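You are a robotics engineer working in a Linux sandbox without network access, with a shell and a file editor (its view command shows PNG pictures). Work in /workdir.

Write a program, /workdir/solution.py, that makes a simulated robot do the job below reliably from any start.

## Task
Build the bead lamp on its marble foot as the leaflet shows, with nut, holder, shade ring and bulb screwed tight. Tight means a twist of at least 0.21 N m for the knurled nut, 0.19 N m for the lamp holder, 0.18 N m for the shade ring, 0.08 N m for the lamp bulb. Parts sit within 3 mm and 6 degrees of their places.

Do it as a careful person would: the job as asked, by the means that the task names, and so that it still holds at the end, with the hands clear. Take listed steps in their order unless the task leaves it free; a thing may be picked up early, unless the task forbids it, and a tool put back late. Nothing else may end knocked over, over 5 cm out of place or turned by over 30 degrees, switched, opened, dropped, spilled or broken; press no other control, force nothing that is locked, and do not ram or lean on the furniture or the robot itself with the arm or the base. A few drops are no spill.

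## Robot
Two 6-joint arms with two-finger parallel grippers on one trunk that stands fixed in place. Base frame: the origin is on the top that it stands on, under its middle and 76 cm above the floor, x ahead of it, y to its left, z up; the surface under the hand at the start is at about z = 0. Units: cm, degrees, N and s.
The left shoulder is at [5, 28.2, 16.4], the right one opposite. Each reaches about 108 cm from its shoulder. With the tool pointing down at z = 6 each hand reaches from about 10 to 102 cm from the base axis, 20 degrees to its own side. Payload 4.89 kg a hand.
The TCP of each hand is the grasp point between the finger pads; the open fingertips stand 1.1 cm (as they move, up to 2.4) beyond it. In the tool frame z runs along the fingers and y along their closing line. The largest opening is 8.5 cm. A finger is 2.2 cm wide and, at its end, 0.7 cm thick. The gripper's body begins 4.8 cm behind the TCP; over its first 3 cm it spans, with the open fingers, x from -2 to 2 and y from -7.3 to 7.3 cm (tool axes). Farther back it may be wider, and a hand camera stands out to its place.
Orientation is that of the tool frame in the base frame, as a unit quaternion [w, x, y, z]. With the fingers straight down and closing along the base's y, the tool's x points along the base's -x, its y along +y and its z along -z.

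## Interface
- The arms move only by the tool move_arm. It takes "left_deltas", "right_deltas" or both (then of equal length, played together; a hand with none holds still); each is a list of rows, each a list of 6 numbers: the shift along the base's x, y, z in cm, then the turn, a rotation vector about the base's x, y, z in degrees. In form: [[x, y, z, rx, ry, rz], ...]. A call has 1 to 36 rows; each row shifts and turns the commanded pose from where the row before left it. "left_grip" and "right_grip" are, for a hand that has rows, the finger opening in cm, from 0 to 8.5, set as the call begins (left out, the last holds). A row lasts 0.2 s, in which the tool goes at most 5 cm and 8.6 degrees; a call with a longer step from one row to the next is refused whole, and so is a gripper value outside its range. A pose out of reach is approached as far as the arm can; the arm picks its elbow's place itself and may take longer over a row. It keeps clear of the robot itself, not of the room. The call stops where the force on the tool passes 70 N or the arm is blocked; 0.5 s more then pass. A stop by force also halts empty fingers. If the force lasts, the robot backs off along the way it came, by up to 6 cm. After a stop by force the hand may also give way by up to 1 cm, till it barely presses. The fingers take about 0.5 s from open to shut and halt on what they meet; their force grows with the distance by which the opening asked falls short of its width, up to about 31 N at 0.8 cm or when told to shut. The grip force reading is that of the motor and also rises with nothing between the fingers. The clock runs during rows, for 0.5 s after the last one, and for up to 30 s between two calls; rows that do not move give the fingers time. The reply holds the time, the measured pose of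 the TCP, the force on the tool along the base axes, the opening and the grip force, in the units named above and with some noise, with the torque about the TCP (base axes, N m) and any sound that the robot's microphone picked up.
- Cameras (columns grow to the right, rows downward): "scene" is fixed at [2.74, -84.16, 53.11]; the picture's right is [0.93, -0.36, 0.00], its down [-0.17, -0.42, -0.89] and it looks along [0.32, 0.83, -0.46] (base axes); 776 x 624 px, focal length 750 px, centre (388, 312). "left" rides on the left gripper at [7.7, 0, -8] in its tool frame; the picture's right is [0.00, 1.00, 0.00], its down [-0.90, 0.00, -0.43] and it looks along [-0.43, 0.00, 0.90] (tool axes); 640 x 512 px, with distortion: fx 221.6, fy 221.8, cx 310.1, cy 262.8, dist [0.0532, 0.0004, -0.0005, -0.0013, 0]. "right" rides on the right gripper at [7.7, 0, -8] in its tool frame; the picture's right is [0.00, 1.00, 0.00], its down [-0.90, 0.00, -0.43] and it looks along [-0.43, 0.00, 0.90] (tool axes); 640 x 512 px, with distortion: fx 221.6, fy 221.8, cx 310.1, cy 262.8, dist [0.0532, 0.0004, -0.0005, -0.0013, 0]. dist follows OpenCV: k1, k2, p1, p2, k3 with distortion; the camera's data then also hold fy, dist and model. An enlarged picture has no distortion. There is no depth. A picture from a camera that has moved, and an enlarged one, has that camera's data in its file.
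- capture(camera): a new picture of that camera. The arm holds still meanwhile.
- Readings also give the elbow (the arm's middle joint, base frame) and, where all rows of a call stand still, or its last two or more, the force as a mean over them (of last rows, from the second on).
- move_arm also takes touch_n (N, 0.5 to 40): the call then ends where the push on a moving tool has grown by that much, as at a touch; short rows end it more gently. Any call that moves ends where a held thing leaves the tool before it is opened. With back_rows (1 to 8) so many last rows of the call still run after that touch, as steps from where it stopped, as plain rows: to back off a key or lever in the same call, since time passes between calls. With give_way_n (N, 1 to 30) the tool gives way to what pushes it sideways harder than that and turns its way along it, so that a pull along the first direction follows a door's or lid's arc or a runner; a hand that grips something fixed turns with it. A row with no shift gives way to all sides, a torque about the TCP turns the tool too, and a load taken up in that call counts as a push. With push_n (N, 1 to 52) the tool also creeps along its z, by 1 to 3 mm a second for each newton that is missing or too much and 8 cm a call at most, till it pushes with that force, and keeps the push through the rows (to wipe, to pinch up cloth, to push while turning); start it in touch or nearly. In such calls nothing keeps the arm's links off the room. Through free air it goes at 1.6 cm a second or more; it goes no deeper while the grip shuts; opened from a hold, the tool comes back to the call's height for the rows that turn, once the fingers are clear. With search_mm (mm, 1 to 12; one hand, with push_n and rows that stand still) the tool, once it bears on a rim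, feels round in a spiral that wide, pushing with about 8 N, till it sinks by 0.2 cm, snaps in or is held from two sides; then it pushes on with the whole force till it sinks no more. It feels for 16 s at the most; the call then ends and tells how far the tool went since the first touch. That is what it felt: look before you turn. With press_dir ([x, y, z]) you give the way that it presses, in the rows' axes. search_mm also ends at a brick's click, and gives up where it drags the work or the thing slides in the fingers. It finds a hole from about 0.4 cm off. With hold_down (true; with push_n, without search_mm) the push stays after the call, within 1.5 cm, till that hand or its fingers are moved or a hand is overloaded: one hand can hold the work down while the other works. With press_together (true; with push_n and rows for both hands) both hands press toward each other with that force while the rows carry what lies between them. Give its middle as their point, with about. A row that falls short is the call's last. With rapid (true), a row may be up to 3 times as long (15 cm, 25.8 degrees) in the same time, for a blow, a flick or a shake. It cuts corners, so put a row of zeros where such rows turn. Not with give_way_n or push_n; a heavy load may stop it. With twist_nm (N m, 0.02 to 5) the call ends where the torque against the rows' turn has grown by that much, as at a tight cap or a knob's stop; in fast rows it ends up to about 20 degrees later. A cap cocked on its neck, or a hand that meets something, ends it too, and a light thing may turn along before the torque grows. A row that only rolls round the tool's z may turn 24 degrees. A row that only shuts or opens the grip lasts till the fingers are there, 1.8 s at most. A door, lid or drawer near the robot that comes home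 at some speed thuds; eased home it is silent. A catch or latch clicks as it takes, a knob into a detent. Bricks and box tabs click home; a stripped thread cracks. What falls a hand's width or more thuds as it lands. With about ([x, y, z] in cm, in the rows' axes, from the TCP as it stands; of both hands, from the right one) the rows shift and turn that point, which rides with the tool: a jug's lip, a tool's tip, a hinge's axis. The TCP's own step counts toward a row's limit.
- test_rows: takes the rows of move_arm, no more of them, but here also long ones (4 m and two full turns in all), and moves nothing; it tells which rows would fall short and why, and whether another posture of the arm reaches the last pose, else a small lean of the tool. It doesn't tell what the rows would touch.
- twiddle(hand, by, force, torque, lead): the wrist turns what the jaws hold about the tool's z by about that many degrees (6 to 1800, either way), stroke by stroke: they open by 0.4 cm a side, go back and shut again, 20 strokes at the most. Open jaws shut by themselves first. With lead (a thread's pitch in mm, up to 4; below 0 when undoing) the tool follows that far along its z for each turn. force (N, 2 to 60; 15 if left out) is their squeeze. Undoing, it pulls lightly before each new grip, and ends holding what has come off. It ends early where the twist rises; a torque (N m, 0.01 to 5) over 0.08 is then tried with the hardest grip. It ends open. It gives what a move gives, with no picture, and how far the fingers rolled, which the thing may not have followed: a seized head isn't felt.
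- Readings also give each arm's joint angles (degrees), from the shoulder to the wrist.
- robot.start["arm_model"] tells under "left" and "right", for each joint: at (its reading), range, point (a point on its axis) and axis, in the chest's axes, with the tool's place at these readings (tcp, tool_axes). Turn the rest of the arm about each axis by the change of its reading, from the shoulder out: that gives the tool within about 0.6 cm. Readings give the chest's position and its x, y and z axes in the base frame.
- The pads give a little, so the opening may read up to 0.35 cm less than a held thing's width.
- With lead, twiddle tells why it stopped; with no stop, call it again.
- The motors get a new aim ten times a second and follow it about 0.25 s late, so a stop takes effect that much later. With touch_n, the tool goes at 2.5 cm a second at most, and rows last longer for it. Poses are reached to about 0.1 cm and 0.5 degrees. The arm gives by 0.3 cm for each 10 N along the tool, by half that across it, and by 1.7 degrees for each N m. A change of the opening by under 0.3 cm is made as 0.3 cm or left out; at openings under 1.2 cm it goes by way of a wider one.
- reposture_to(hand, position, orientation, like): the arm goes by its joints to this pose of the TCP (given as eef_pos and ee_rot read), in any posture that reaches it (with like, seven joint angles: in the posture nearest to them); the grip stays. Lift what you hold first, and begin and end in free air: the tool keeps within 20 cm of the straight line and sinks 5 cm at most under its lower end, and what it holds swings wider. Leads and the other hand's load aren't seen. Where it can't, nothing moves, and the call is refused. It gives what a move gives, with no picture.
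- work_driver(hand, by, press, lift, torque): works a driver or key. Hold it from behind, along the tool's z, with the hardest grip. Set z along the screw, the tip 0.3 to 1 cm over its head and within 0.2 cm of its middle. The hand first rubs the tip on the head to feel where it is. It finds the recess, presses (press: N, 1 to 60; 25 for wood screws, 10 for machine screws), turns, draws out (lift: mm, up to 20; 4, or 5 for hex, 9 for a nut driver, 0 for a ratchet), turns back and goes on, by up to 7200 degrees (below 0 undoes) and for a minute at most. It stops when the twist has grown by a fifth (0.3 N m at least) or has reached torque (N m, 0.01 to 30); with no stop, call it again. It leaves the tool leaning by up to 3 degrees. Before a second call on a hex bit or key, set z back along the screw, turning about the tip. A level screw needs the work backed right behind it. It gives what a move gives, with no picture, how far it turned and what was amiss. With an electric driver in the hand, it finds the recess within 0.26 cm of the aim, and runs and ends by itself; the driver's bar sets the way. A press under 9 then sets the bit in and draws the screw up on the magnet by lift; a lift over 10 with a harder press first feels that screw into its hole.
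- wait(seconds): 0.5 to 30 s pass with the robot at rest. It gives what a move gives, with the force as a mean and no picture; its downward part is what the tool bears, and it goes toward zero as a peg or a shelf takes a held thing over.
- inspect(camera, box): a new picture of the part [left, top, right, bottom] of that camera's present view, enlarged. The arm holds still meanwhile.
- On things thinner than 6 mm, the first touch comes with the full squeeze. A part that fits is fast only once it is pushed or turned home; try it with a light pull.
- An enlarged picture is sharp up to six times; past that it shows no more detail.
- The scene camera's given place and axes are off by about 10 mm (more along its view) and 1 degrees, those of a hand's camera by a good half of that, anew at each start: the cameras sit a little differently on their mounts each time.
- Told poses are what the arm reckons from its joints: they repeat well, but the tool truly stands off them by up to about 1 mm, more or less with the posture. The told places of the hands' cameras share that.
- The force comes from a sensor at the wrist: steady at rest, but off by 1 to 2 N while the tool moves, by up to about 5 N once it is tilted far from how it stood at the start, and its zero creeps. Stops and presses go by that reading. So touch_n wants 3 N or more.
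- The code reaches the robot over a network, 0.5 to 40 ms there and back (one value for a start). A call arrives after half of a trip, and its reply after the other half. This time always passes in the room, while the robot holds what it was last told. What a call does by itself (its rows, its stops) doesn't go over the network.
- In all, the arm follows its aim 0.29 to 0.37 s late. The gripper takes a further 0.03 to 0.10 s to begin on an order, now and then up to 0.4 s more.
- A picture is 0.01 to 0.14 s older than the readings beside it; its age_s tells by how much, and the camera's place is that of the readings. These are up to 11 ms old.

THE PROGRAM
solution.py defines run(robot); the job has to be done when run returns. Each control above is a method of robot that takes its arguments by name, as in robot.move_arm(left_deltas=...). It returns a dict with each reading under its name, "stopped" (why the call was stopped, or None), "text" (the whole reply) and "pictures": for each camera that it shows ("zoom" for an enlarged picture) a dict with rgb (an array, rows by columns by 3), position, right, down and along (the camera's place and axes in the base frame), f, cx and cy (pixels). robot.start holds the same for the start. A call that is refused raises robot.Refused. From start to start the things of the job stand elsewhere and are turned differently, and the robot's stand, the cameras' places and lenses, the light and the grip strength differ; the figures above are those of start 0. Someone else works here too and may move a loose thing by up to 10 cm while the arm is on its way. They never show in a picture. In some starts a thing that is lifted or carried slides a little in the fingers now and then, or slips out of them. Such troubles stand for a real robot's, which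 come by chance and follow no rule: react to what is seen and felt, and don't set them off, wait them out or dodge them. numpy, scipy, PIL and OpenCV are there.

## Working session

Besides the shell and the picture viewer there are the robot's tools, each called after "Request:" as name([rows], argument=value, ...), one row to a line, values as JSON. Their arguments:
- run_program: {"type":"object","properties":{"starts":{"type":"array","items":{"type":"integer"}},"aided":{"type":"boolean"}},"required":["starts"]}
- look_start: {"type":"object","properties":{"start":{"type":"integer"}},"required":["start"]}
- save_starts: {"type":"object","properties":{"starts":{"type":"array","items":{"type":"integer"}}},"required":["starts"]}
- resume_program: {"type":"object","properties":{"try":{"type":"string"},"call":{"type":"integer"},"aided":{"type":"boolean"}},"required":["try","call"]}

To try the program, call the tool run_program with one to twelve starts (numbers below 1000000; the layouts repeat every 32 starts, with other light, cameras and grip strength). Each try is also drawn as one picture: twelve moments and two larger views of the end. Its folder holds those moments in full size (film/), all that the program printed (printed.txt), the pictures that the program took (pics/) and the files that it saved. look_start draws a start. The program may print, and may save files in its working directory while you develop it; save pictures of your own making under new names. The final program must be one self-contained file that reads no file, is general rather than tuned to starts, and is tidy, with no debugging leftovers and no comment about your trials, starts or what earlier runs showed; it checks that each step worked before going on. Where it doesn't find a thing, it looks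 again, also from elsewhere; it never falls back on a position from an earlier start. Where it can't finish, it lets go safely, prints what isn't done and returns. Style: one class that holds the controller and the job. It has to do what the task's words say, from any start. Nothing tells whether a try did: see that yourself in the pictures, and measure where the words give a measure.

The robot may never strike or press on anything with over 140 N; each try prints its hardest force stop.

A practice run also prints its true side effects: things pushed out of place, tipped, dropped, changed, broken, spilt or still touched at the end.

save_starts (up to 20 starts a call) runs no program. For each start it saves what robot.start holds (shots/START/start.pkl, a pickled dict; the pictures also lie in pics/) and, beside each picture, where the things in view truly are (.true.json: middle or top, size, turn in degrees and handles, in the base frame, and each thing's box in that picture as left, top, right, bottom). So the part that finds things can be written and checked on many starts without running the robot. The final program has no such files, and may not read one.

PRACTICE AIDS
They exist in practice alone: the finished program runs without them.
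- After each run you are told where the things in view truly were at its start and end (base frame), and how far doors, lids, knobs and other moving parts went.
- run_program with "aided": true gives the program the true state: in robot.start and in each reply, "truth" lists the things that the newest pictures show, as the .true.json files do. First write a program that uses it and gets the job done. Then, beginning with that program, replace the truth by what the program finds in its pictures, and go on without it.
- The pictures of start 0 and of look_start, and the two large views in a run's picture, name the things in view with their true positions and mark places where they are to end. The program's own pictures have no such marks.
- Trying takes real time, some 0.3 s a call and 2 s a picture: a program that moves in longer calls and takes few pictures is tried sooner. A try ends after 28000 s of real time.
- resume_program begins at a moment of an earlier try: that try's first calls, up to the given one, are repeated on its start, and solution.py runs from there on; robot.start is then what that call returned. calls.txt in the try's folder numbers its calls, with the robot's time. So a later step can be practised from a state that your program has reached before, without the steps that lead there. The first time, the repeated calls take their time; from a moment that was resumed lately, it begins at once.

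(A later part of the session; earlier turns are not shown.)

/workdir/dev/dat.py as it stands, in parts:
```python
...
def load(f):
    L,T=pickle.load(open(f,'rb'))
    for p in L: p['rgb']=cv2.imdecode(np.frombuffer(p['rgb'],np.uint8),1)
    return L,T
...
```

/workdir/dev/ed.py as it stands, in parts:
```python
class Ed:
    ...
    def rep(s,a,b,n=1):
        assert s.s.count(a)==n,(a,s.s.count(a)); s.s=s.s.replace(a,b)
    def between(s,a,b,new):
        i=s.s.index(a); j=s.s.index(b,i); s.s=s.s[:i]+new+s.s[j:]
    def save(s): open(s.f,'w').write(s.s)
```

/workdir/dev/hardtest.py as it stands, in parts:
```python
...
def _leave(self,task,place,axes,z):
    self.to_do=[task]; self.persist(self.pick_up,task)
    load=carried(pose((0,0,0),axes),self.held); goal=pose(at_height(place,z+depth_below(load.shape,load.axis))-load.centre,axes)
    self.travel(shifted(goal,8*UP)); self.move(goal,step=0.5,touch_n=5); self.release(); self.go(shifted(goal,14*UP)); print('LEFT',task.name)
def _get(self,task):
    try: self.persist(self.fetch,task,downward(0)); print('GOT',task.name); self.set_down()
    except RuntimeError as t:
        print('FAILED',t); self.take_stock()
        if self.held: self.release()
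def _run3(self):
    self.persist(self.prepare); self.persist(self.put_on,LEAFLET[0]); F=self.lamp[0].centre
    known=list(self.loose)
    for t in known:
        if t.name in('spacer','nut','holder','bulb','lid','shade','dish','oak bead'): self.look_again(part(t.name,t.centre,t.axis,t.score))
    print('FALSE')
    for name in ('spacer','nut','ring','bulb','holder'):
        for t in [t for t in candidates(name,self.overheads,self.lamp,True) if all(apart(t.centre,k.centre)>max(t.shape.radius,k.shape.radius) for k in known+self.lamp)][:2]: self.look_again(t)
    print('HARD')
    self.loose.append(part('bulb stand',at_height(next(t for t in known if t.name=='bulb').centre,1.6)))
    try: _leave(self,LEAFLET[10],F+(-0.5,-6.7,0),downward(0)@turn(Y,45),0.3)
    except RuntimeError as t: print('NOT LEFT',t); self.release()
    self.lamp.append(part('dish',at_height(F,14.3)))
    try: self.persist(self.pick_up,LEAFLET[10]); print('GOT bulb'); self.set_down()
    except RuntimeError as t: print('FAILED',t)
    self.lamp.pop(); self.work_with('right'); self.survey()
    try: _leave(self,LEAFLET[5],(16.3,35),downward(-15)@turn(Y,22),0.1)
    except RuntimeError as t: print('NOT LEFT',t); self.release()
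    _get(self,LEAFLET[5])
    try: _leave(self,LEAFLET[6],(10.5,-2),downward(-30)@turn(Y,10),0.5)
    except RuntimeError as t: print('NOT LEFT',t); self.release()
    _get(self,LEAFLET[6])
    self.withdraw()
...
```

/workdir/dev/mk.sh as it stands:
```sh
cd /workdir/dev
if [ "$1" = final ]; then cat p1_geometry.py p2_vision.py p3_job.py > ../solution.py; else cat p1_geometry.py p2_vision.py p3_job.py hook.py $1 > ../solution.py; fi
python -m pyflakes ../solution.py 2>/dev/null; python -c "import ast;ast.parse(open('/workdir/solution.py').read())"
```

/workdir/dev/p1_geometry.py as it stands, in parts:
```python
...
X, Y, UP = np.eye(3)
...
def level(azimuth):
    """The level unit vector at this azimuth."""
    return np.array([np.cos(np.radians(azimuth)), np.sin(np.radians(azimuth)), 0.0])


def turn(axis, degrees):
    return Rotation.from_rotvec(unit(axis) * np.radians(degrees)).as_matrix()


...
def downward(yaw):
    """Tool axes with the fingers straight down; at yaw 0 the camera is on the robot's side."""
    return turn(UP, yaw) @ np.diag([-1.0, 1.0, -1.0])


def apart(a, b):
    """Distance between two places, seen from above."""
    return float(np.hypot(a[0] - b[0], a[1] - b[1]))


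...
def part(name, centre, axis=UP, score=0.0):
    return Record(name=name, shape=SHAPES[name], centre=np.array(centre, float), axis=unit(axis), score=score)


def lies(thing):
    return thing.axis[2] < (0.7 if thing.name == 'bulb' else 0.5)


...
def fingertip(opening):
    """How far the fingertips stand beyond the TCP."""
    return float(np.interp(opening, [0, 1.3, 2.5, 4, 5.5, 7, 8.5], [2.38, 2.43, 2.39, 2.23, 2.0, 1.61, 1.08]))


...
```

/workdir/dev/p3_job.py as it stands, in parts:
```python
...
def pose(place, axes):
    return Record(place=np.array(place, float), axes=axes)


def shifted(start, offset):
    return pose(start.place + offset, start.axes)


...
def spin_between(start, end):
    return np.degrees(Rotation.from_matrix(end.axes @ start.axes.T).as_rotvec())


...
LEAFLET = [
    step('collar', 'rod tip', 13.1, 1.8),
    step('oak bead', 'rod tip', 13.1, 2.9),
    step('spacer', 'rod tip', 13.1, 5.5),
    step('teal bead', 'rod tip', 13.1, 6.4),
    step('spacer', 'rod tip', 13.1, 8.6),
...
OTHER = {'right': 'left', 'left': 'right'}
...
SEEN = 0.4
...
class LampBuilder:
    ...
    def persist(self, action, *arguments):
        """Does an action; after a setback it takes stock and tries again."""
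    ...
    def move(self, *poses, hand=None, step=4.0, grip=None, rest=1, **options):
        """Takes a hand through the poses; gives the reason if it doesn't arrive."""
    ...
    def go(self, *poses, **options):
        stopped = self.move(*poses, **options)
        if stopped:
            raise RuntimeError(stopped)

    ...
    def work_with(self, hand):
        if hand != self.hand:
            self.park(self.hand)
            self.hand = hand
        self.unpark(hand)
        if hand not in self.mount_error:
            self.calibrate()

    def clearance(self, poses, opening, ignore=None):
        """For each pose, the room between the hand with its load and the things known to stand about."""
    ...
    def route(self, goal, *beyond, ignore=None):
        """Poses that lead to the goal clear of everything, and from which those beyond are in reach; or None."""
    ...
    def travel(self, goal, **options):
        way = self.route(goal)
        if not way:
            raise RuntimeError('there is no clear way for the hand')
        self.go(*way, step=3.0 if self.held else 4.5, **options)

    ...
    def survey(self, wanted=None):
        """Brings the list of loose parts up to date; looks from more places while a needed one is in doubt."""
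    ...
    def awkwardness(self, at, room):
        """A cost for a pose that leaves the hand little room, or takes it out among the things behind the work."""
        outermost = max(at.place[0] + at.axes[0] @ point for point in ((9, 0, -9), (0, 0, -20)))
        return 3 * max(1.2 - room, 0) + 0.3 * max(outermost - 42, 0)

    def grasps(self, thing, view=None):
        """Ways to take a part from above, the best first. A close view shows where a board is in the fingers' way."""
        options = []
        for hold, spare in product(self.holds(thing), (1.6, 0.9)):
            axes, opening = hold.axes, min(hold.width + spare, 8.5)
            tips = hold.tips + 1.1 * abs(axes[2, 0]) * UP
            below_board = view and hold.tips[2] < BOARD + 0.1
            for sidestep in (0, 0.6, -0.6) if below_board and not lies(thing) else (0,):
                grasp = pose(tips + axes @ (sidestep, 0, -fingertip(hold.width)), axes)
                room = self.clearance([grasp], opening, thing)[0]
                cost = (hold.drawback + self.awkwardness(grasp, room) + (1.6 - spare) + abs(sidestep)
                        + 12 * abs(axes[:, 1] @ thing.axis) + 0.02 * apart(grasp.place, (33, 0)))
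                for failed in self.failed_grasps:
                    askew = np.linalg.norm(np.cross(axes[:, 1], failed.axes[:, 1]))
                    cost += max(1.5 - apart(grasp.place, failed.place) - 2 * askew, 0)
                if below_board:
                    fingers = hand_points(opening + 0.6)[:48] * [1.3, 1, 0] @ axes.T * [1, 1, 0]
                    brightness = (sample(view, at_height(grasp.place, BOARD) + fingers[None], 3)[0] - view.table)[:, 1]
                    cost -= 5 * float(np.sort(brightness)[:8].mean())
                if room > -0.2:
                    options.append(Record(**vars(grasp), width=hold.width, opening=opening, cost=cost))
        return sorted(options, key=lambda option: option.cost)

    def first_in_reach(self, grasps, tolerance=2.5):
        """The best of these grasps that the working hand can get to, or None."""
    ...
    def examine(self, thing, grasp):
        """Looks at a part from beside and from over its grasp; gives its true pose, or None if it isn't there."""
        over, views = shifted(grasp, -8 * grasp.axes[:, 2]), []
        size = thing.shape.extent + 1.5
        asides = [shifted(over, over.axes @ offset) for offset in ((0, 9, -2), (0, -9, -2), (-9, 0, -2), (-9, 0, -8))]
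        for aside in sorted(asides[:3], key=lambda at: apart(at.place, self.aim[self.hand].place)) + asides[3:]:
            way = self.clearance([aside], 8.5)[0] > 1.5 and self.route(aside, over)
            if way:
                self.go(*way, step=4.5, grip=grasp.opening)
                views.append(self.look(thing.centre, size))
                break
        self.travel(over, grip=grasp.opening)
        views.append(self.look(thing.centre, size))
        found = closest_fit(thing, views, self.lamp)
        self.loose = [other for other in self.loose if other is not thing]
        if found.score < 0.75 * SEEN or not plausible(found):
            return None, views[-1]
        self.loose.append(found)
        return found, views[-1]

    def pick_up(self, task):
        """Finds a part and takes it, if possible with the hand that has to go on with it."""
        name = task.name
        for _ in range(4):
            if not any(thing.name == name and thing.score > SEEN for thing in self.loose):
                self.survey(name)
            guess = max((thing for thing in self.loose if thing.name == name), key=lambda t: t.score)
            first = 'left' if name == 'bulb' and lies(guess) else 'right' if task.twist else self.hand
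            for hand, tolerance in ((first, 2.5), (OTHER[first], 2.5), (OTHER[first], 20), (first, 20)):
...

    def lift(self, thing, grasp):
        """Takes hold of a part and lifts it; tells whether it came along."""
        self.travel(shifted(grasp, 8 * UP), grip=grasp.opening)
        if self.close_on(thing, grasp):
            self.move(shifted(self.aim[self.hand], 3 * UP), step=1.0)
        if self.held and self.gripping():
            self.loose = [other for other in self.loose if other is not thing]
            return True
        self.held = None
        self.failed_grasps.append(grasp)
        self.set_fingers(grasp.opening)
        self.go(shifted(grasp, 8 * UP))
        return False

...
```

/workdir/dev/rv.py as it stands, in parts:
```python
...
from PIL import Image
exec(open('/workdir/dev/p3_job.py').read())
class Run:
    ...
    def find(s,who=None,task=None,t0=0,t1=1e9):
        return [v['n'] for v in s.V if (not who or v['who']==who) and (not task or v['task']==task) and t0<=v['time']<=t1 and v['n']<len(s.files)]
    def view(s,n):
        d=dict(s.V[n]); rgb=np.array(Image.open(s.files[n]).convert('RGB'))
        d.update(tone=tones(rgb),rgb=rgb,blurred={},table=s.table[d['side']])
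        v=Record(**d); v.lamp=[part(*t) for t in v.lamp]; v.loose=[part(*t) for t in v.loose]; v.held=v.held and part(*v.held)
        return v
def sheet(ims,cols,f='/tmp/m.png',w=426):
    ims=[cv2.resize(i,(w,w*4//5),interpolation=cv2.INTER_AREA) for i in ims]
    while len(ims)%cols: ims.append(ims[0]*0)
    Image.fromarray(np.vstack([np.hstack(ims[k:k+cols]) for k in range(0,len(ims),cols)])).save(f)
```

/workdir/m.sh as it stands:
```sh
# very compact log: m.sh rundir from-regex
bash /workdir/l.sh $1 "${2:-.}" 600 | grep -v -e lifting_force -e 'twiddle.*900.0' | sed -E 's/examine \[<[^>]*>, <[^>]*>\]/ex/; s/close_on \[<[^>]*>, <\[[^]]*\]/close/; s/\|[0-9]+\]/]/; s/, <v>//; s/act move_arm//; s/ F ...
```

Request:
run_program(starts=[223,205,169], aided=true)

```text
start 223: the program ran to its end; ended at 2335 s after 1717 calls; force stops 0; side effects: none; picture: runs/035_start223/film.png
truly, at the start (base frame, cm): lamp collar middle [41.7, -12.8, 1.1], turned 83.0 degrees; oak bead middle [24.5, -27.0, 2.1], turned -89.0 degrees; lamp spacer middle [18.0, 6.8, 1.3], turned -166.0 degrees; teal bead middle [24.0, 4.7, 1.9], turned 61.0 degrees; lamp spacer middle [20.8, -8.9, 0.9], turned -62.0 degrees; red bead middle [16.9, 18.4, 1.4], turned 14.0 degrees; shade dish middle [24.7, -37.0, 1.4], turned -89.0 degrees; opal shade middle [37.1, -37.0, 4.5], turned -89.0 degrees; shade lid middle [36.9, -25.8, 2.2], turned -89.0 degrees; knurled nut middle [25.2, 25.4, 1.0], turned -59.0 degrees; lamp holder middle [16.4, 12.0, 2.1], turned -119.0 degrees; shade ring middle [22.1, -19.0, 1.6], turned -89.0 degrees; lamp bulb middle [29.3, -17.4, 3.6], turned -89.0 degrees; leaflet middle [59.8, -29.3, 13.3], turned -88.0 degrees; sugar bowl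 lid middle [50.7, 0.0, 7.6], turned 91.0 degrees; lid middle [65.7, 1.3, 10.7], turned 91.0 degrees
truly, at the end (base frame, cm): lamp collar middle [31.9, -6.8, 2.4], turned 167.0 degrees; oak bead middle [24.5, -27.0, 2.1], turned -89.0 degrees; lamp spacer middle [18.0, 6.8, 1.3], turned -166.0 degrees; teal bead middle [24.0, 4.7, 1.9], turned 61.0 degrees; lamp spacer middle [20.8, -8.9, 0.9], turned -62.0 degrees; red bead middle [40.8, 16.3, 0.9], turned -19.0 degrees; shade dish middle [24.7, -37.0, 1.4], turned -89.0 degrees; opal shade middle [37.1, -37.0, 4.5], turned -89.0 degrees; shade lid middle [36.9, -25.8, 2.2], turned -89.0 degrees; knurled nut middle [31.8, 16.3, 0.5], turned 0.0 degrees; lamp holder middle [16.4, 12.0, 2.1], turned -119.0 degrees; shade ring middle [22.1, -19.0, 1.6], turned -89.0 degrees; lamp bulb middle [34.4, 6.3, 1.3], turned -17.0 degrees
truly, parts that move: kettle lid turns from 0 (shut) to 82 (open) degrees: -0 at the start, -0 to -0 on the way, -0 at the end
se_on [<nut [31.81 16.3   0.5 ] t0.0 s0.63>, <[31.21 16.3   2.65] yaw-0 lean0>] -> True right o2.75 <nut [-0.58  0.    2.17] t0.4 s0.63>
[2265|4038] sight_load [False] -> <nut [-0.59 -0.09  2.17] t0.4 s0.63>  TRUE d[-0.02 -0.13 -0.03] t0
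[2273|4053]   act move_arm right [31.23, 16.33, 2.68] F [2.2, 0.3, 0.6] Mz 0.04 o 2.75 stopped in row 12 (right hand): touch; the commanded pose now lies on the row's line, as far along as the tool got
[2279|4059] set_down [] -> None 
[2284|4065] examine [<nut [31.81 16.25  0.5 ] t0.0 s0.40>, <[31.81 16.25  2.65] yaw-0 lean0>] -> [<nut [31.78 16.31  0.5 ] t0.0 s0.62>, <v>]  TRUE d[-0.02  0.01  0.  ] t0
[2292|4076] close_on [<nut [31.78 16.31  0.5 ] t0.0 s0.62>, <[31.18 16.31  2.65] yaw-0 lean0>] -> True right o2.75 <nut [-0.57  0.    2.18] t0.3 s0.62>
[2298|4090] sight_load [False] -> <nut [-0.65 -0.09  2.18] t0.3 s0.65>  TRUE d[ 0.03 -0.03 -0.02] t0
[2312|4112] set_down [] -> None 
FAILED the nut could not be lined up with the lamp
cpu 254.779418613

start 205: the program ran to its end; ended at 1386 s after 1397 calls; force stops 0; side effects: none; picture: runs/035_start205/film.png
truly, at the start (base frame, cm): lamp collar middle [35.0, -15.9, 1.4], turned -90.0 degrees; oak bead middle [22.3, -26.1, 2.1], turned -90.0 degrees; lamp spacer middle [24.1, 7.8, 0.9], turned -154.0 degrees; teal bead middle [17.8, 2.3, 1.9], turned 139.0 degrees; lamp spacer middle [19.6, -4.8, 1.3], turned -90.0 degrees; red bead middle [15.7, 26.0, 1.5], turned 107.0 degrees; shade dish middle [22.3, -36.1, 1.4], turned -90.0 degrees; opal shade middle [34.2, -38.3, 4.5], turned 145.0 degrees; shade lid middle [34.7, -25.1, 2.2], turned -90.0 degrees; knurled nut middle [23.6, 26.2, 1.1], turned 101.0 degrees; lamp holder middle [19.7, 13.7, 2.4], turned -90.0 degrees; shade ring middle [20.0, -18.1, 1.6], turned -90.0 degrees; lamp bulb middle [27.3, -16.6, 3.6], turned -90.0 degrees; lid middle [64.0, 1.4, 10.7], turned 90.0 degrees; leaflet middle [54.2, -27.0, 13.3],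 turned -92.0 degrees; teapot lid middle [55.9, 20.7, 12.9], turned 110.0 degrees
truly, at the end (base frame, cm): lamp collar middle [30.1, -6.0, 2.4], turned -134.0 degrees; oak bead middle [22.4, -26.1, 2.1], turned -90.0 degrees; lamp spacer middle [24.1, 7.8, 0.9], turned -154.0 degrees; teal bead middle [17.8, 2.3, 1.9], turned 139.0 degrees; lamp spacer middle [19.6, -4.8, 1.3], turned -90.0 degrees; red bead middle [36.1, 8.0, 0.9], turned -36.0 degrees; shade dish middle [22.3, -36.1, 1.4], turned -90.0 degrees; opal shade middle [34.2, -38.3, 4.5], turned 145.0 degrees; shade lid middle [34.8, -25.1, 2.2], turned -90.0 degrees; knurled nut middle [30.1, 17.0, 0.5], turned -13.0 degrees; lamp holder middle [19.7, 13.7, 2.4], turned -90.0 degrees; shade ring middle [20.1, -18.1, 1.6], turned -90.0 degrees; lamp bulb middle [36.0, -9.9, 1.2], turned -91.0 degrees
truly, parts that move: kettle lid turns from 0 (shut) to 82 (open) degrees: -0 at the start, -0 to -0 on the way, -0 at the end
7  1.19] t12.9 s0.59> TRUE d[ 0.07 -0.1   0.  ] t0
[1335|2735] survey [nut] -> None spacer(20,-5 t15 s0.74) ring(20,-18 t14 s0.73) nut(10,-2 t0 s0.71) shade(34,-38 t0 s0.69) dish(22,-36 t8 s0.62) holder(20,14 t0 s0.58) spacer(24,8 t14 s0.57) lid(35,-25 t2 s0.55) teal bead(18,2 t3 s0.52) red bead(36,8 t0 s0.50) oak bead(22,-26 t1 s0.48)
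[1341|2748] examine [<nut [10.07 -1.8   0.5 ] t0.0 s0.40>, <[10.07 -1.8   2.65] yaw15 lean0>] -> [<nut [10.05 -1.71  0.5 ] t0.0 s0.52>, <v>]  TRUE d[ 0.05 -0.01  0.  ] t0
[1350|2763] close_on [<nut [10.05 -1.71  0.5 ] t0.0 s0.52>, <[10.05 -1.71  2.65] yaw90 lean0>] -> True right o2.88 <nut [0.04 0.   2.23] t0.1 s0.52>
[1357|2777] sight_load [False] -> <nut [0.03 0.07 2.23] t0.1 s0.74>  TRUE d[ 0.05  0.05 -0.01] t0
[1357|2779] spot [<collar [30.07 -5.92  2.35] t0.0 s0.00>] -> <collar [30.13 -6.02  2.35] t0.0 s0.68> 
[1357|2779] sight_guide [nut] -> True [30.06 -5.95] TRUE d[-0.04  0.05 -0.05] t0
GOT nut
[1371|2800] set_down [] -> None 
cpu 403.608056484

start 169: the program ran to its end; ended at 930 s after 4421 calls; force stops 0; side effects: none; picture: runs/035_start169/film.png
truly, at the start (base frame, cm): lamp collar middle [35.7, -13.8, 1.4], turned -94.0 degrees; oak bead middle [22.4, -23.1, 2.1], turned -94.0 degrees; lamp spacer middle [26.1, 10.1, 0.9], turned -103.0 degrees; teal bead middle [21.5, 4.8, 1.9], turned -94.0 degrees; lamp spacer middle [17.3, -3.0, 1.1], turned -27.0 degrees; red bead middle [22.7, 22.9, 1.7], turned -94.0 degrees; shade dish middle [21.7, -33.1, 1.4], turned -94.0 degrees; opal shade middle [31.2, -39.6, 4.4], turned 175.0 degrees; shade lid middle [34.8, -23.0, 2.2], turned -94.0 degrees; knurled nut middle [23.1, 29.1, 1.3], turned -94.0 degrees; lamp holder middle [17.6, 16.1, 2.1], turned 128.0 degrees; shade ring middle [19.4, -13.4, 1.6], turned 141.0 degrees; lamp bulb middle [28.0, -14.0, 3.6], turned -94.0 degrees; teapot lid middle [58.9, 21.4, 12.9], turned 106.0 degrees; teapot middle [59.0, 21.1, 5.9], turned 106.0 degrees; lid middle [65.8, 1.6, 10.7], turned 86.0 degrees
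truly, at the end (base frame, cm): lamp collar middle [31.4, -3.6, 2.4], turned -130.0 degrees; oak bead middle [22.5, -23.2, 2.1], turned -94.0 degrees; lamp spacer middle [26.1, 10.1, 0.9], turned -103.0 degrees; teal bead middle [21.5, 4.8, 1.9], turned -94.0 degrees; lamp spacer middle [17.3, -3.0, 1.1], turned -27.0 degrees; red bead middle [34.3, 19.4, 0.9], turned -93.0 degrees; shade dish middle [21.8, -33.2, 1.4], turned -94.0 degrees; opal shade middle [31.3, -39.7, 4.4], turned 175.0 degrees; shade lid middle [34.9, -23.0, 2.2], turned -94.0 degrees; knurled nut middle [40.4, 19.4, 0.5], turned -52.0 degrees; lamp holder middle [17.6, 16.1, 2.1], turned 128.0 degrees; shade ring middle [19.5, -13.5, 1.6], turned 141.0 degrees; lamp bulb middle [37.3, 10.4, 1.2], turned -17.0 degrees
truly, parts that move: kettle lid turns from 0 (shut) to 82 (open) degrees: -0 at the start, -0 to -0 on the way, -0 at the end
9  0.5 ] t0.0 s0.65>, <v>]  TRUE d[-0.15 -0.09  0.  ] t0
[864|2421] close_on [<nut [10.35 -2.09  0.5 ] t0.0 s0.65>, <[10.77 -2.52  2.65] yaw-45 lean0>] -> True right o2.88 <nut [0.58 0.   2.17] t0.2 s0.65>
[870|2432] sight_load [False] -> <nut [ 0.73 -0.14  2.17] t0.2 s0.73>  TRUE d[-0.22 -0.18 -0.01] t0
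[885|2452] set_down [] -> None 
[889|2459] examine [<nut [40.12 19.28  0.5 ] t0.0 s0.40>, <[40.12 19.28  2.65] yaw-0 lean0>] -> [<nut [40.18 19.31  0.5 ] t0.0 s0.72>, <v>]  TRUE d[-0.12 -0.09  0.  ] t0
[896|2470] close_on [<nut [40.18 19.31  0.5 ] t0.0 s0.72>, <[40.18 19.31  2.65] yaw-0 lean0>] -> True right o2.88 <nut [-0.05  0.    2.2 ] t0.1 s0.72>
[902|2480] sight_load [False] -> <nut [ 0.06 -0.19  2.2 ] t0.1 s0.70>  TRUE d[-0.19 -0.18 -0.02] t1
[902|2481] spot [<collar [31.16 -3.77  2.35] t0.0 s0.00>] -> <collar [31.24 -3.63  2.35] t0.0 s0.70> 
[902|2481] sight_guide [nut] -> True [31.17 -3.77] TRUE d[-0.23 -0.17 -0.05] t0
GOT nut
[915|2503] set_down [] -> None 
cpu 178.401100519
```

```bash
cd /workdir; for s in 223 205 169; do echo == $s; sed -n '1,/^HARD/p' runs/035_start$s/printed.txt | grep -a -E "look_again|FALSE" | sed -E 's/.*look_again \[<([a-z ]+) .* t([0-9]+)\.[0-9] s0(\.[0-9]+)>\] -> None <.* t([0-9]+)\.[0-9] s0(\.[0-9]+)>.*/\1 \5>\3(t\2)/' | tr '\n' ';'; echo; done; for s in 223 205 169; do echo == $s; sed -n '/^HARD/,/LEFT nut/p' runs/035_start$s/printed.txt | grep -a -v -E "spot|sight_|survey" | sed -E 's/; the commanded.*//; s/(examine|close_on) .* ->/\1/; s/-> None <.*> TRUE/TRUE/; s/  +/ /g; s/\|[0-9]+//; s/F \[.*stopped//' | cut -c1-120 | head -44; done
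```

```text
== 223
bulb .82>.85(t0);spacer .75>.80(t0);shade .74>.80(t0);spacer .72>.74(t24);dish .66>.69(t0);holder .64>.59(t17);lid .60>.61(t0);oak bead .52>.53(t0);nut .48>.63(t18);FALSE;spacer .61>.33(t77);nut .37>.19(t90);nut .31>.39(t87);ring .28>.35(t86);ring .24>.29(t87);bulb .16>.21(t0);holder .09>.11(t102);
== 205
bulb .78>.83(t0);spacer .72>.80(t0);shade .71>.79(t0);dish .63>.67(t0);spacer .62>.64(t21);lid .60>.59(t0);holder .60>.57(t0);nut .52>.66(t23);oak bead .51>.52(t0);FALSE;spacer .43>.50(t94);spacer .41>.47(t88);nut .30>.28(t82);nut .28>.23(t82);ring .29>.30(t89);bulb .24>.26(t69);holder .32>.28(t108);holder .15>.09(t103);
== 169
bulb .81>.86(t0);nut .75>.74(t0);shade .73>.76(t12);dish .66>.67(t0);lid .62>.62(t0);spacer .62>.66(t22);holder .60>.56(t19);oak bead .56>.56(t0);spacer .56>.64(t42);FALSE;spacer .61>.41(t91);spacer .45>.50(t88);nut .47>.30(t96);nut .42>.36(t88);ring .35>.31(t87);ring .33>.19(t87);bulb .32>.29(t0);holder .14>.12(t10);
== 223
HARD
[326] examine [<bulb [ 29.31 -17.41 3.6 ] t0.0 s0.86>, <v>] TRUE d[ 0.01 -0.01 -0. ] t0
[334] close_on True right o3.08 <bulb [-0.01 0. 2.13] t0.4 s0.86>
[343] act move_arm right [32.8, -13.58, 4.37]  in row 18 (right hand): touch
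LEFT bulb
[370] look_again [<bulb [ 31.79 -13.34 1.82] t69.6 s0.61>] TRUE d[-0.01 0.06 0.02] t68
[402] act move_arm left [29.96, -14.16, 3.79]  in row 11 (left hand): touch
[404] shove [<bulb [ 31.79 -13.34 1.82] t69.6 s0.40>] -> True 
[429] look_again [<bulb [ 32.53 -13.31 1.68] t65.4 s0.67>] TRUE d[-0.07 -0.01 -0.02] t64
[456] act move_arm left [30.99, -14.68, 3.6]  in row 11 (left hand): touch
[458] shove [<bulb [ 32.53 -13.31 1.68] t65.4 s0.40>] -> True 
[498] look_again [<bulb [ 33.21 -13.16 1.72] t65.4 s0.69>] TRUE d[-0.09 -0.06 0.12] t65
[529] shove [<bulb [ 33.21 -13.16 1.72] t65.4 s0.40>] -> True 
[554] look_again [<bulb [ 36.69 -12.19 1.49] t72.1 s0.54>] TRUE d[-0.01 -0.09 0.29] t76
[582] act move_arm left [37.6, -13.14, 3.42]  in row 17 (left hand): touch
[584] shove [<bulb [ 36.69 -12.19 1.49] t72.1 s0.40>] -> True 
Setback: the bulb could not be picked up
[617] look_again [<bulb [ 39.02 -10.65 1.2 ] t76.8 s0.50>] TRUE d[ 0.02 -0.05 -0. ] t76
[627] examine [<bulb [ 39.03 -10.64 1.2 ] t75.9 s0.72>, <v>] TRUE d[ 0.03 -0.04 0. ] t76
[635] close_on True left o3.12 <bulb [-1.34 0. 2.15] t126.1 s0.72>
GOT bulb
[645] act move_arm left [35.54, 8.24, 4.08]  in row 12 (left hand): touch
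[651] set_down [] -> None 
[732] examine [<red bead [16.85 18.37 1.39] t30.6 s0.68>, <v>] TRUE d[-0.05 -0.03 -0.01] t31
[740] close_on True right o3.4 <red bead [-0.02 0. 1.96] t149.3 s0.68>
LEFT red bead
[778] look_again [<red bead [18.06 32.99 0.85] t0.0 s0.63>] TRUE d[-0.04 0.09 -0.05] t0
[786] examine [<red bead [18.12 32.91 0.85] t0.0 s0.67>, <v>] TRUE d[ 0.02 0.01 -0.05] t0
[793] close_on True right o3.45 <red bead [-0. 0. 1.61] t0.2 s0.67>
GOT red bead
[814] set_down [] -> None 
[819] examine [<nut [25.15 25.36 1.05] t18.6 s0.64>, <v>] TRUE d[-0.05 -0.04 0.05] t21
[828] close_on True right o2.88 <nut [0.02 0. 2.35] t18.6 s0.64>
LEFT nut
== 205
HARD
[282] examine [<bulb [ 27.35 -16.52 3.6 ] t0.0 s0.85>, <v>] TRUE d[ 0.05 0.08 -0. ] t0
[291] close_on True right o3.11 <bulb [-0.02 0. 2.11] t0.3 s0.85>
[300] act move_arm right [31.1, -12.81, 4.37]  in row 17 (right hand): touch
LEFT bulb
[350] look_again [<bulb [ 30.41 -12.7 1.91] t77.1 s0.55>] TRUE d[ 0.01 -0.1 0.01] t75
[381] act move_arm left [27.09, -13.01, 3.83]  in row 7 (left hand): touch
[383] shove [<bulb [ 30.41 -12.7 1.91] t77.1 s0.40>] -> True 
[408] look_again [<bulb [ 30.72 -12.53 1.72] t68.5 s0.59>] TRUE d[ 0.02 -0.03 0.02] t66
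[437] act move_arm left [29.47, -13.84, 3.6]  in row 11 (left hand): touch
[439] shove [<bulb [ 30.72 -12.53 1.72] t68.5 s0.40>] -> True 
[478] look_again [<bulb [ 31.68 -12.31 1.55] t61.5 s0.56>] TRUE d[ 0.08 0.09 -0.05] t67
[506] act move_arm left [33.25, -13.63, 3.52]  in row 19 (left hand): touch
[508] shove [<bulb [ 31.68 -12.31 1.55] t61.5 s0.40>] -> True 
[548] look_again [<bulb [ 34.74 -10.76 1.57] t64.9 s0.47>] TRUE d[0.04 0.14 0.37] t76
[574] act move_arm left [34.4, -12.28, 3.53]  in row 11 (left hand): touch
[575] shove [<bulb [ 34.74 -10.76 1.57] t64.9 s0.40>] -> True 
Setback: the bulb could not be picked up
[607] look_again [<bulb [36.01 -9.97 1.15] t69.0 s0.45>] TRUE d[ 0.01 -0.07 -0.05] t76
[631] act move_arm left [32.41, -14.59, 3.37]  in row 17 (left hand): touch
[633] shove [<bulb [36.01 -9.97 1.15] t69.0 s0.40>] -> True 
[656] look_again [<bulb [36.02 -9.93 1.03] t71.7 s0.43>] TRUE d[ 0.02 -0.03 -0.17] t76
[727] act move_arm left [32.4, -14.51, 3.4]  in row 17 (left hand): touch
[729] shove [<bulb [36.02 -9.93 1.03] t71.7 s0.40>] -> True 
Setback: the bulb is not to be seen
Setback: the bulb is not to be seen
Setback: the bulb is not to be seen
Setback: the bulb is not to be seen
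Setback: the bulb is not to be seen
FAILED the bulb is not to be seen
[1192] examine [<red bead [15.74 26.06 1.43] t36.9 s0.71>, <v>] TRUE d[ 0.04 0.06 -0.07] t37
[1200] close_on True right o3.39 <red bead [-0.02 0. 2.1 ] t143.3 s0.71>
LEFT red bead
[1238] look_again [<red bead [17.75 35.08 0.85] t0.0 s0.61>] TRUE d[ 0.05 -0.12 -0.05] t0
[1250] examine [<red bead [17.7 35.14 0.85] t0.0 s0.65>, <v>] TRUE d[-0. -0.06 -0.05] t0
[1258] close_on True right o3.44 <red bead [-0.04 0. 1.59] t0.1 s0.65>
GOT red bead
[1272] act move_arm right [36.08, 7.98, 2.44]  in row 12 (right hand): touch
[1278] set_down [] -> None 
[1284] examine [<nut [23.68 26.3 1.03] t24.2 s0.69>, <v>] TRUE d[ 0.08 -0. -0.07] t26
[1292] close_on True right o2.77 <nut [0.08 0. 2.4 ] t24.2 s0.69>
LEFT nut
== 169
HARD
[272] examine [<bulb [ 27.79 -13.99 3.6 ] t0.0 s0.88>, <v>] TRUE d[-0.21 0.01 -0. ] t0
[281] close_on True right o3.05 <bulb [-0.01 0. 2.11] t0.0 s0.88>
[290] act move_arm right [32.23, -10.37, 4.4]  in row 17 (right hand): touch
LEFT bulb
[317] look_again [<bulb [ 31.53 -10.11 1.8 ] t76.0 s0.60>] TRUE d[-0.07 0.09 -0.1 ] t75
[348] act move_arm left [28.36, -10.43, 3.75]  in row 8 (left hand): touch
[350] shove [<bulb [ 31.53 -10.11 1.8 ] t76.0 s0.40>] -> True 
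[375] look_again [<bulb [ 32.12 -10.14 1.71] t66.1 s0.56>] TRUE d[ 0.02 0.06 -0.19] t75
[406] shove [<bulb [ 32.12 -10.14 1.71] t66.1 s0.40>] -> True 
[446] look_again [<bulb [35.93 -9.35 1.56] t62.6 s0.46>] TRUE d[0.03 0.05 0.36] t76
[475] act move_arm left [36.14, -10.27, 3.52]  in row 17 (left hand): touch
[476] shove [<bulb [35.93 -9.35 1.56] t62.6 s0.40>] -> True 
[501] look_again [<bulb [37.99 -8.25 1.19] t77.3 s0.52>] TRUE d[-0.11 0.05 -0.01] t76
[511] examine [<bulb [38.01 -8.24 1.18] t77.3 s0.69>, <v>] TRUE d[-0.09 0.06 -0.02] t76
[518] close_on True left o3.11 <bulb [-1.19 0. 1.24] t102.7 s0.69>
GOT bulb
[535] set_down [] -> None 
[561] examine [<red bead [22.45 22.89 1.65] t0.0 s0.72>, <v>] TRUE d[-0.25 -0.01 -0.05] t0
[569] close_on True right o3.47 <red bead [0.01 0. 1.61] t0.1 s0.72>
LEFT red bead
[600] look_again [<red bead [17.43 35.77 0.85] t0.0 s0.63>] TRUE d[-0.17 0.07 -0.05] t0
[658] examine [<red bead [17.38 35.63 0.85] t0.0 s0.68>, <v>] TRUE d[-0.22 -0.07 -0.05] t0
[675] close_on False right o0.0 None
[739] examine [None, <v>] 
The red bead is not where it was.
[759] look_again [<red bead [10.87 28.32 0.85] t0.0 s0.62>] TRUE d[-0.13 0.02 -0.05] t0
[768] examine [<red bead [10.89 28.18 0.85] t0.0 s0.65>, <v>] TRUE d[-0.11 -0.12 -0.05] t0
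[777] close_on True right o3.47 <red bead [0.01 0. 1.62] t0.4 s0.65>
GOT red bead
[798] set_down [] -> None 
[803] examine [<nut [22.9 29.01 1.3 ] t0.0 s0.73>, <v>] TRUE d[-0.2 -0.09 0. ] t0
[811] close_on True right o2.83 <nut [-0. 0. 2.19] t0.2 s0.73>
LEFT nut
```

```bash
cd /workdir/dev; cat > /tmp/a.py <<'E'
import sys; sys.path.insert(0,'/workdir/dev')
from rv import *
R=Run('035_start223'); ims=[R.view(n).rgb for n in R.find('examine')[-2:]]
R=Run('035_start169'); ims+=[R.view(n).rgb for n in R.find('examine',t0=840,t1=860)[-1:]]
sheet(ims,3,w=400)
E
python /tmp/a.py; grep -a -E "^\[(658|675)" ../runs/035_start169/printed.txt | cut -c1-200
```

```text
[658|1708] examine [<red bead [17.43 35.77  0.85] t0.0 s0.40>, <[18.28 35.77  2.68] yaw-0 lean22>] -> [<red bead [17.38 35.63  0.85] t0.0 s0.68>, <v>]  TRUE d[-0.22 -0.07 -0.05] t0
[675|1799] close_on [<red bead [17.38 35.63  0.85] t0.0 s0.68>, <[18.21 35.41  2.68] yaw-15 lean22>] -> False right o0.0 None
```

View /tmp/m.png

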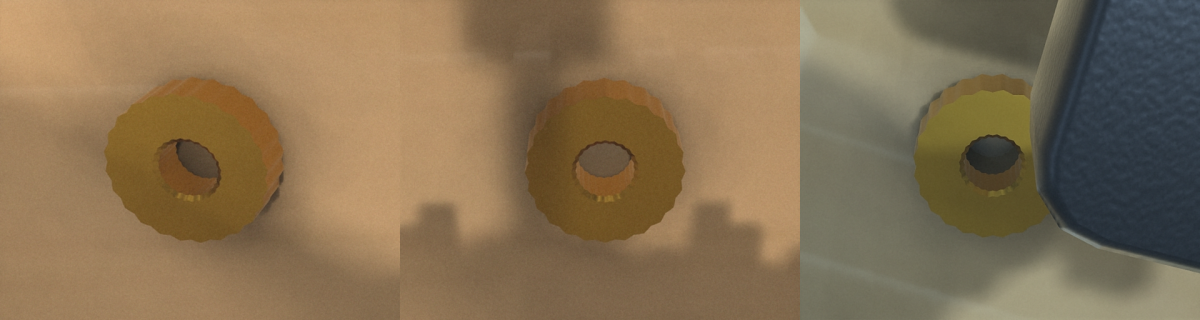

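```bash
cd /workdir/dev; cat > /tmp/e.py <<'E'
import sys; sys.path.insert(0,'/workdir/dev')
from ed import Ed
e=Ed('p3_job.py')
e.rep("""        options = []
        for hold, spare in""","""        options = []
        failures = [failed for failed in self.failed_grasps if apart(failed.place, thing.centre) < 5]
        for hold, spare in""")
e.rep("if below_board and not lies(thing) else (0,):","if below_board and failures and not lies(thing) else (0,):")
e.rep("for failed in self.failed_grasps:","for failed in failures:")
e.rep("""            self.loose = [other for other in self.loose if other is not thing]
            return True
""","""            self.loose = [other for other in self.loose if other is not thing]
            self.failed_grasps = []
            return True
""")
e.between("    def pick_up(self, task):","    def lift(self, thing, grasp):",'''    def plan_grasp(self, thing, task):
        """Chooses a grasp and the hand for it, if possible the one that has to go on with the part."""
        first = 'left' if thing.name == 'bulb' and lies(thing) else 'right' if task.twist else self.hand
        for hand, tolerance in ((first, 2.5), (OTHER[first], 2.5), (OTHER[first], 20), (first, 20)):
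            self.work_with(hand)
            grasp = self.first_in_reach(self.grasps(thing), tolerance)
            if grasp:
                return grasp
        return None

    def pick_up(self, task):
        """Finds a part and takes it. A find that a close look doesn't bear out counts for less from then on."""
        name = task.name
        for _ in range(4):
            if not any(thing.name == name and thing.score > SEEN for thing in self.loose):
                self.survey(name)
            guess = max((thing for thing in self.loose if thing.name == name), key=lambda t: t.score)
            score, guess.score = guess.score, min(guess.score, SEEN)
            planned = self.plan_grasp(guess, task)
            if not planned and score > SEEN and any(self.shove(guess, hand) for hand in (self.hand, OTHER[self.hand])):
                continue
            self.unconfirmed.append(guess)
            if not planned:
                raise RuntimeError(f'neither hand can get to the {name}')
            thing, view = self.examine(guess, planned)
            if not thing or thing.score <= SEEN < score:
                print(f'The {name} is not where it was.')
                continue
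            if thing.score > SEEN:
                self.unconfirmed.pop()
            options = self.grasps(thing, view)
            for option in options:
                option.cost += np.linalg.norm(spin_between(option, planned)) / 200
            grasp = self.first_in_reach(sorted(options, key=lambda option: option.cost), 20)
            if grasp and self.lift(thing, grasp):
                return
        raise RuntimeError(f'the {name} could not be picked up')

    def shove(self, thing, hand):
        """Pushes a part that the fingers cannot get round out into the open; tells whether there was a way to."""
        self.work_with(hand)
        others, options = [other for other in self.loose + self.lamp[:1] if other is not thing], []
        for azimuth, yaw, slant in product(range(0, 360, 20), range(-180, 180, 30), (0, 35)):
            axes, along, size = downward(yaw) @ turn(Y, slant), level(azimuth), thing.shape.extent
            middle = pose(thing.centre + 0.3 * UP - fingertip(0) * axes[:, 2], axes)
            start, end = shifted(middle, -(size + 1.5) * along), shifted(middle, (7 - size) * along)
            stroke = [shifted(start, -8 * axes[:, 2]), start, end, shifted(end, -8 * axes[:, 2])]
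            room = self.clearance([middle, *stroke], 0, thing).min()
            crowding = sum(max(6 + other.shape.radius - apart(thing.centre + way * along, other.centre), 0)
                           for other in others for way in (3, 7))
            if room > 0:
                options.append((self.awkwardness(end, room) + crowding + 0.1 * apart(end.place, (33, 0)), stroke))
        for _, (over, start, end, away) in sorted(options, key=lambda option: option[0])[:60]:
            if self.route(over, start, end, away):
                self.travel(over, grip=0)
                if not self.move(start, step=0.5, touch_n=6):
                    self.move(end, step=0.4, touch_n=6)
                self.go(shifted(self.aim[hand], -8 * end.axes[:, 2]), step=2.0)
                return True
        return False

''')
e.save()
E
cat ed.py; python /tmp/e.py; grep -n "def lift" p3_job.py; sed -n '/def examine/,/def plan_grasp/p' p3_job.py
```

```text
class Ed:
    def __init__(s,f): s.f='/workdir/dev/'+f; s.s=open(s.f).read()
    def rep(s,a,b,n=1):
        assert s.s.count(a)==n,(a,s.s.count(a)); s.s=s.s.replace(a,b)
    def between(s,a,b,new):
        i=s.s.index(a); j=s.s.index(b,i); s.s=s.s[:i]+new+s.s[j:]
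    def save(s): open(s.f,'w').write(s.s)
637:    def lift(self, thing, grasp):
918:    def lifting_force(self):
    def examine(self, thing, grasp):
        """Looks at a part from beside and from over its grasp; gives its true pose, or None if it isn't there."""
        over, views = shifted(grasp, -8 * grasp.axes[:, 2]), []
        size = thing.shape.extent + 1.5
        asides = [shifted(over, over.axes @ offset) for offset in ((0, 9, -2), (0, -9, -2), (-9, 0, -2), (-9, 0, -8))]
        for aside in sorted(asides[:3], key=lambda at: apart(at.place, self.aim[self.hand].place)) + asides[3:]:
            way = self.clearance([aside], 8.5)[0] > 1.5 and self.route(aside, over)
            if way:
                self.go(*way, step=4.5, grip=grasp.opening)
                views.append(self.look(thing.centre, size))
                break
        self.travel(over, grip=grasp.opening)
        views.append(self.look(thing.centre, size))
        found = closest_fit(thing, views, self.lamp)
        self.loose = [other for other in self.loose if other is not thing]
        if found.score < 0.75 * SEEN or not plausible(found):
            return None, views[-1]
        self.loose.append(found)
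        return found, views[-1]

    def plan_grasp(self, thing, task):
```

```bash
cd /workdir; cat > /tmp/a.py <<'E'
import re,glob,pickle,numpy as np
n=0
for f in sorted(glob.glob('runs/0[23]*/views.pkl')):
    try: V=pickle.load(open(f,'rb'))
    except Exception as e: continue
    n+=1; last={}; ev=[]
    for v in V:
        seen={}
        for t in v['truth']:
            k=t['name']
            if k=='lamp spacer' or k=='lid': continue
            c=np.array(t['centre'])
            if k in last:
                c0,v0=last[k]
                if np.hypot(*(c-c0)[:2])>2.5 and (k=='lamp foot' or (c[2]<5 and c0[2]<5 and (v['task'] or '#') not in k)): ev.append(f"{k} {c0}->{c} t{v0['time']:.0f}-{v['time']:.0f} task {v0['task']}/{v['task']}")
            last[k]=c,v
    if ev: print(f[5:17],ev[:3])
print(n)
E
python /tmp/a.py; grep -a -c "not where" runs/0[23]*/printed.txt | grep -v ":0" | tr '\n' ' '
```

```text
022_start39/ ['lamp bulb [ 26.  -22.4   2.1]->[37.2  6.4  1.2] t130-168 task collar/collar']
029_start67/ ['knurled nut [20.  21.6  1.3]->[42.1 11.9  0.5] t474-505 task nut/shade']
66
runs/021_start33/printed.txt:1 runs/021_start42/printed.txt:8 runs/023_start46/printed.txt:3 runs/024_start51/printed.txt:2 runs/030_start64/printed.txt:1 runs/030_start76/printed.txt:1 runs/030_start77/printed.txt:1 runs/030_start78/printed.txt:1 runs/031_start132/printed.txt:1 runs/032_start165/printed.txt:1 runs/032_start169/printed.txt:2 runs/032_start170/printed.txt:1 runs/032_start179/printed.txt:1 runs/032_start188/printed.txt:1 runs/032_start190/printed.txt:1 runs/033_start169/printed.txt:1 runs/033_start198/printed.txt:1 runs/033_start212/printed.txt:1 runs/033_start223/printed.txt:2 runs/035_start169/printed.txt:1 
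```

```bash
cd /workdir/dev; python - <<'E'
s=open('hardtest.py').read()
i=s.index("    for t in known:"); j=s.index("    print('HARD')"); s=s[:i]+s[j:]
i=s.index("    try: _leave(self,LEAFLET[5]"); j=s.index("    _get(self,LEAFLET[6])"); s=s[:i]+s[j:]
s=s.replace("self.persist(self.pick_up,LEAFLET[10]); print('GOT bulb')","self.sight_guide=lambda t:True; self.guide_of=lambda t:self.lamp[0]; self.persist(self.fetch,LEAFLET[10],downward(90)); print('GOT bulb')")
open('hardtest2.py','w').write(s)
E
bash mk.sh hardtest2.py
```

```text
(no output)
```

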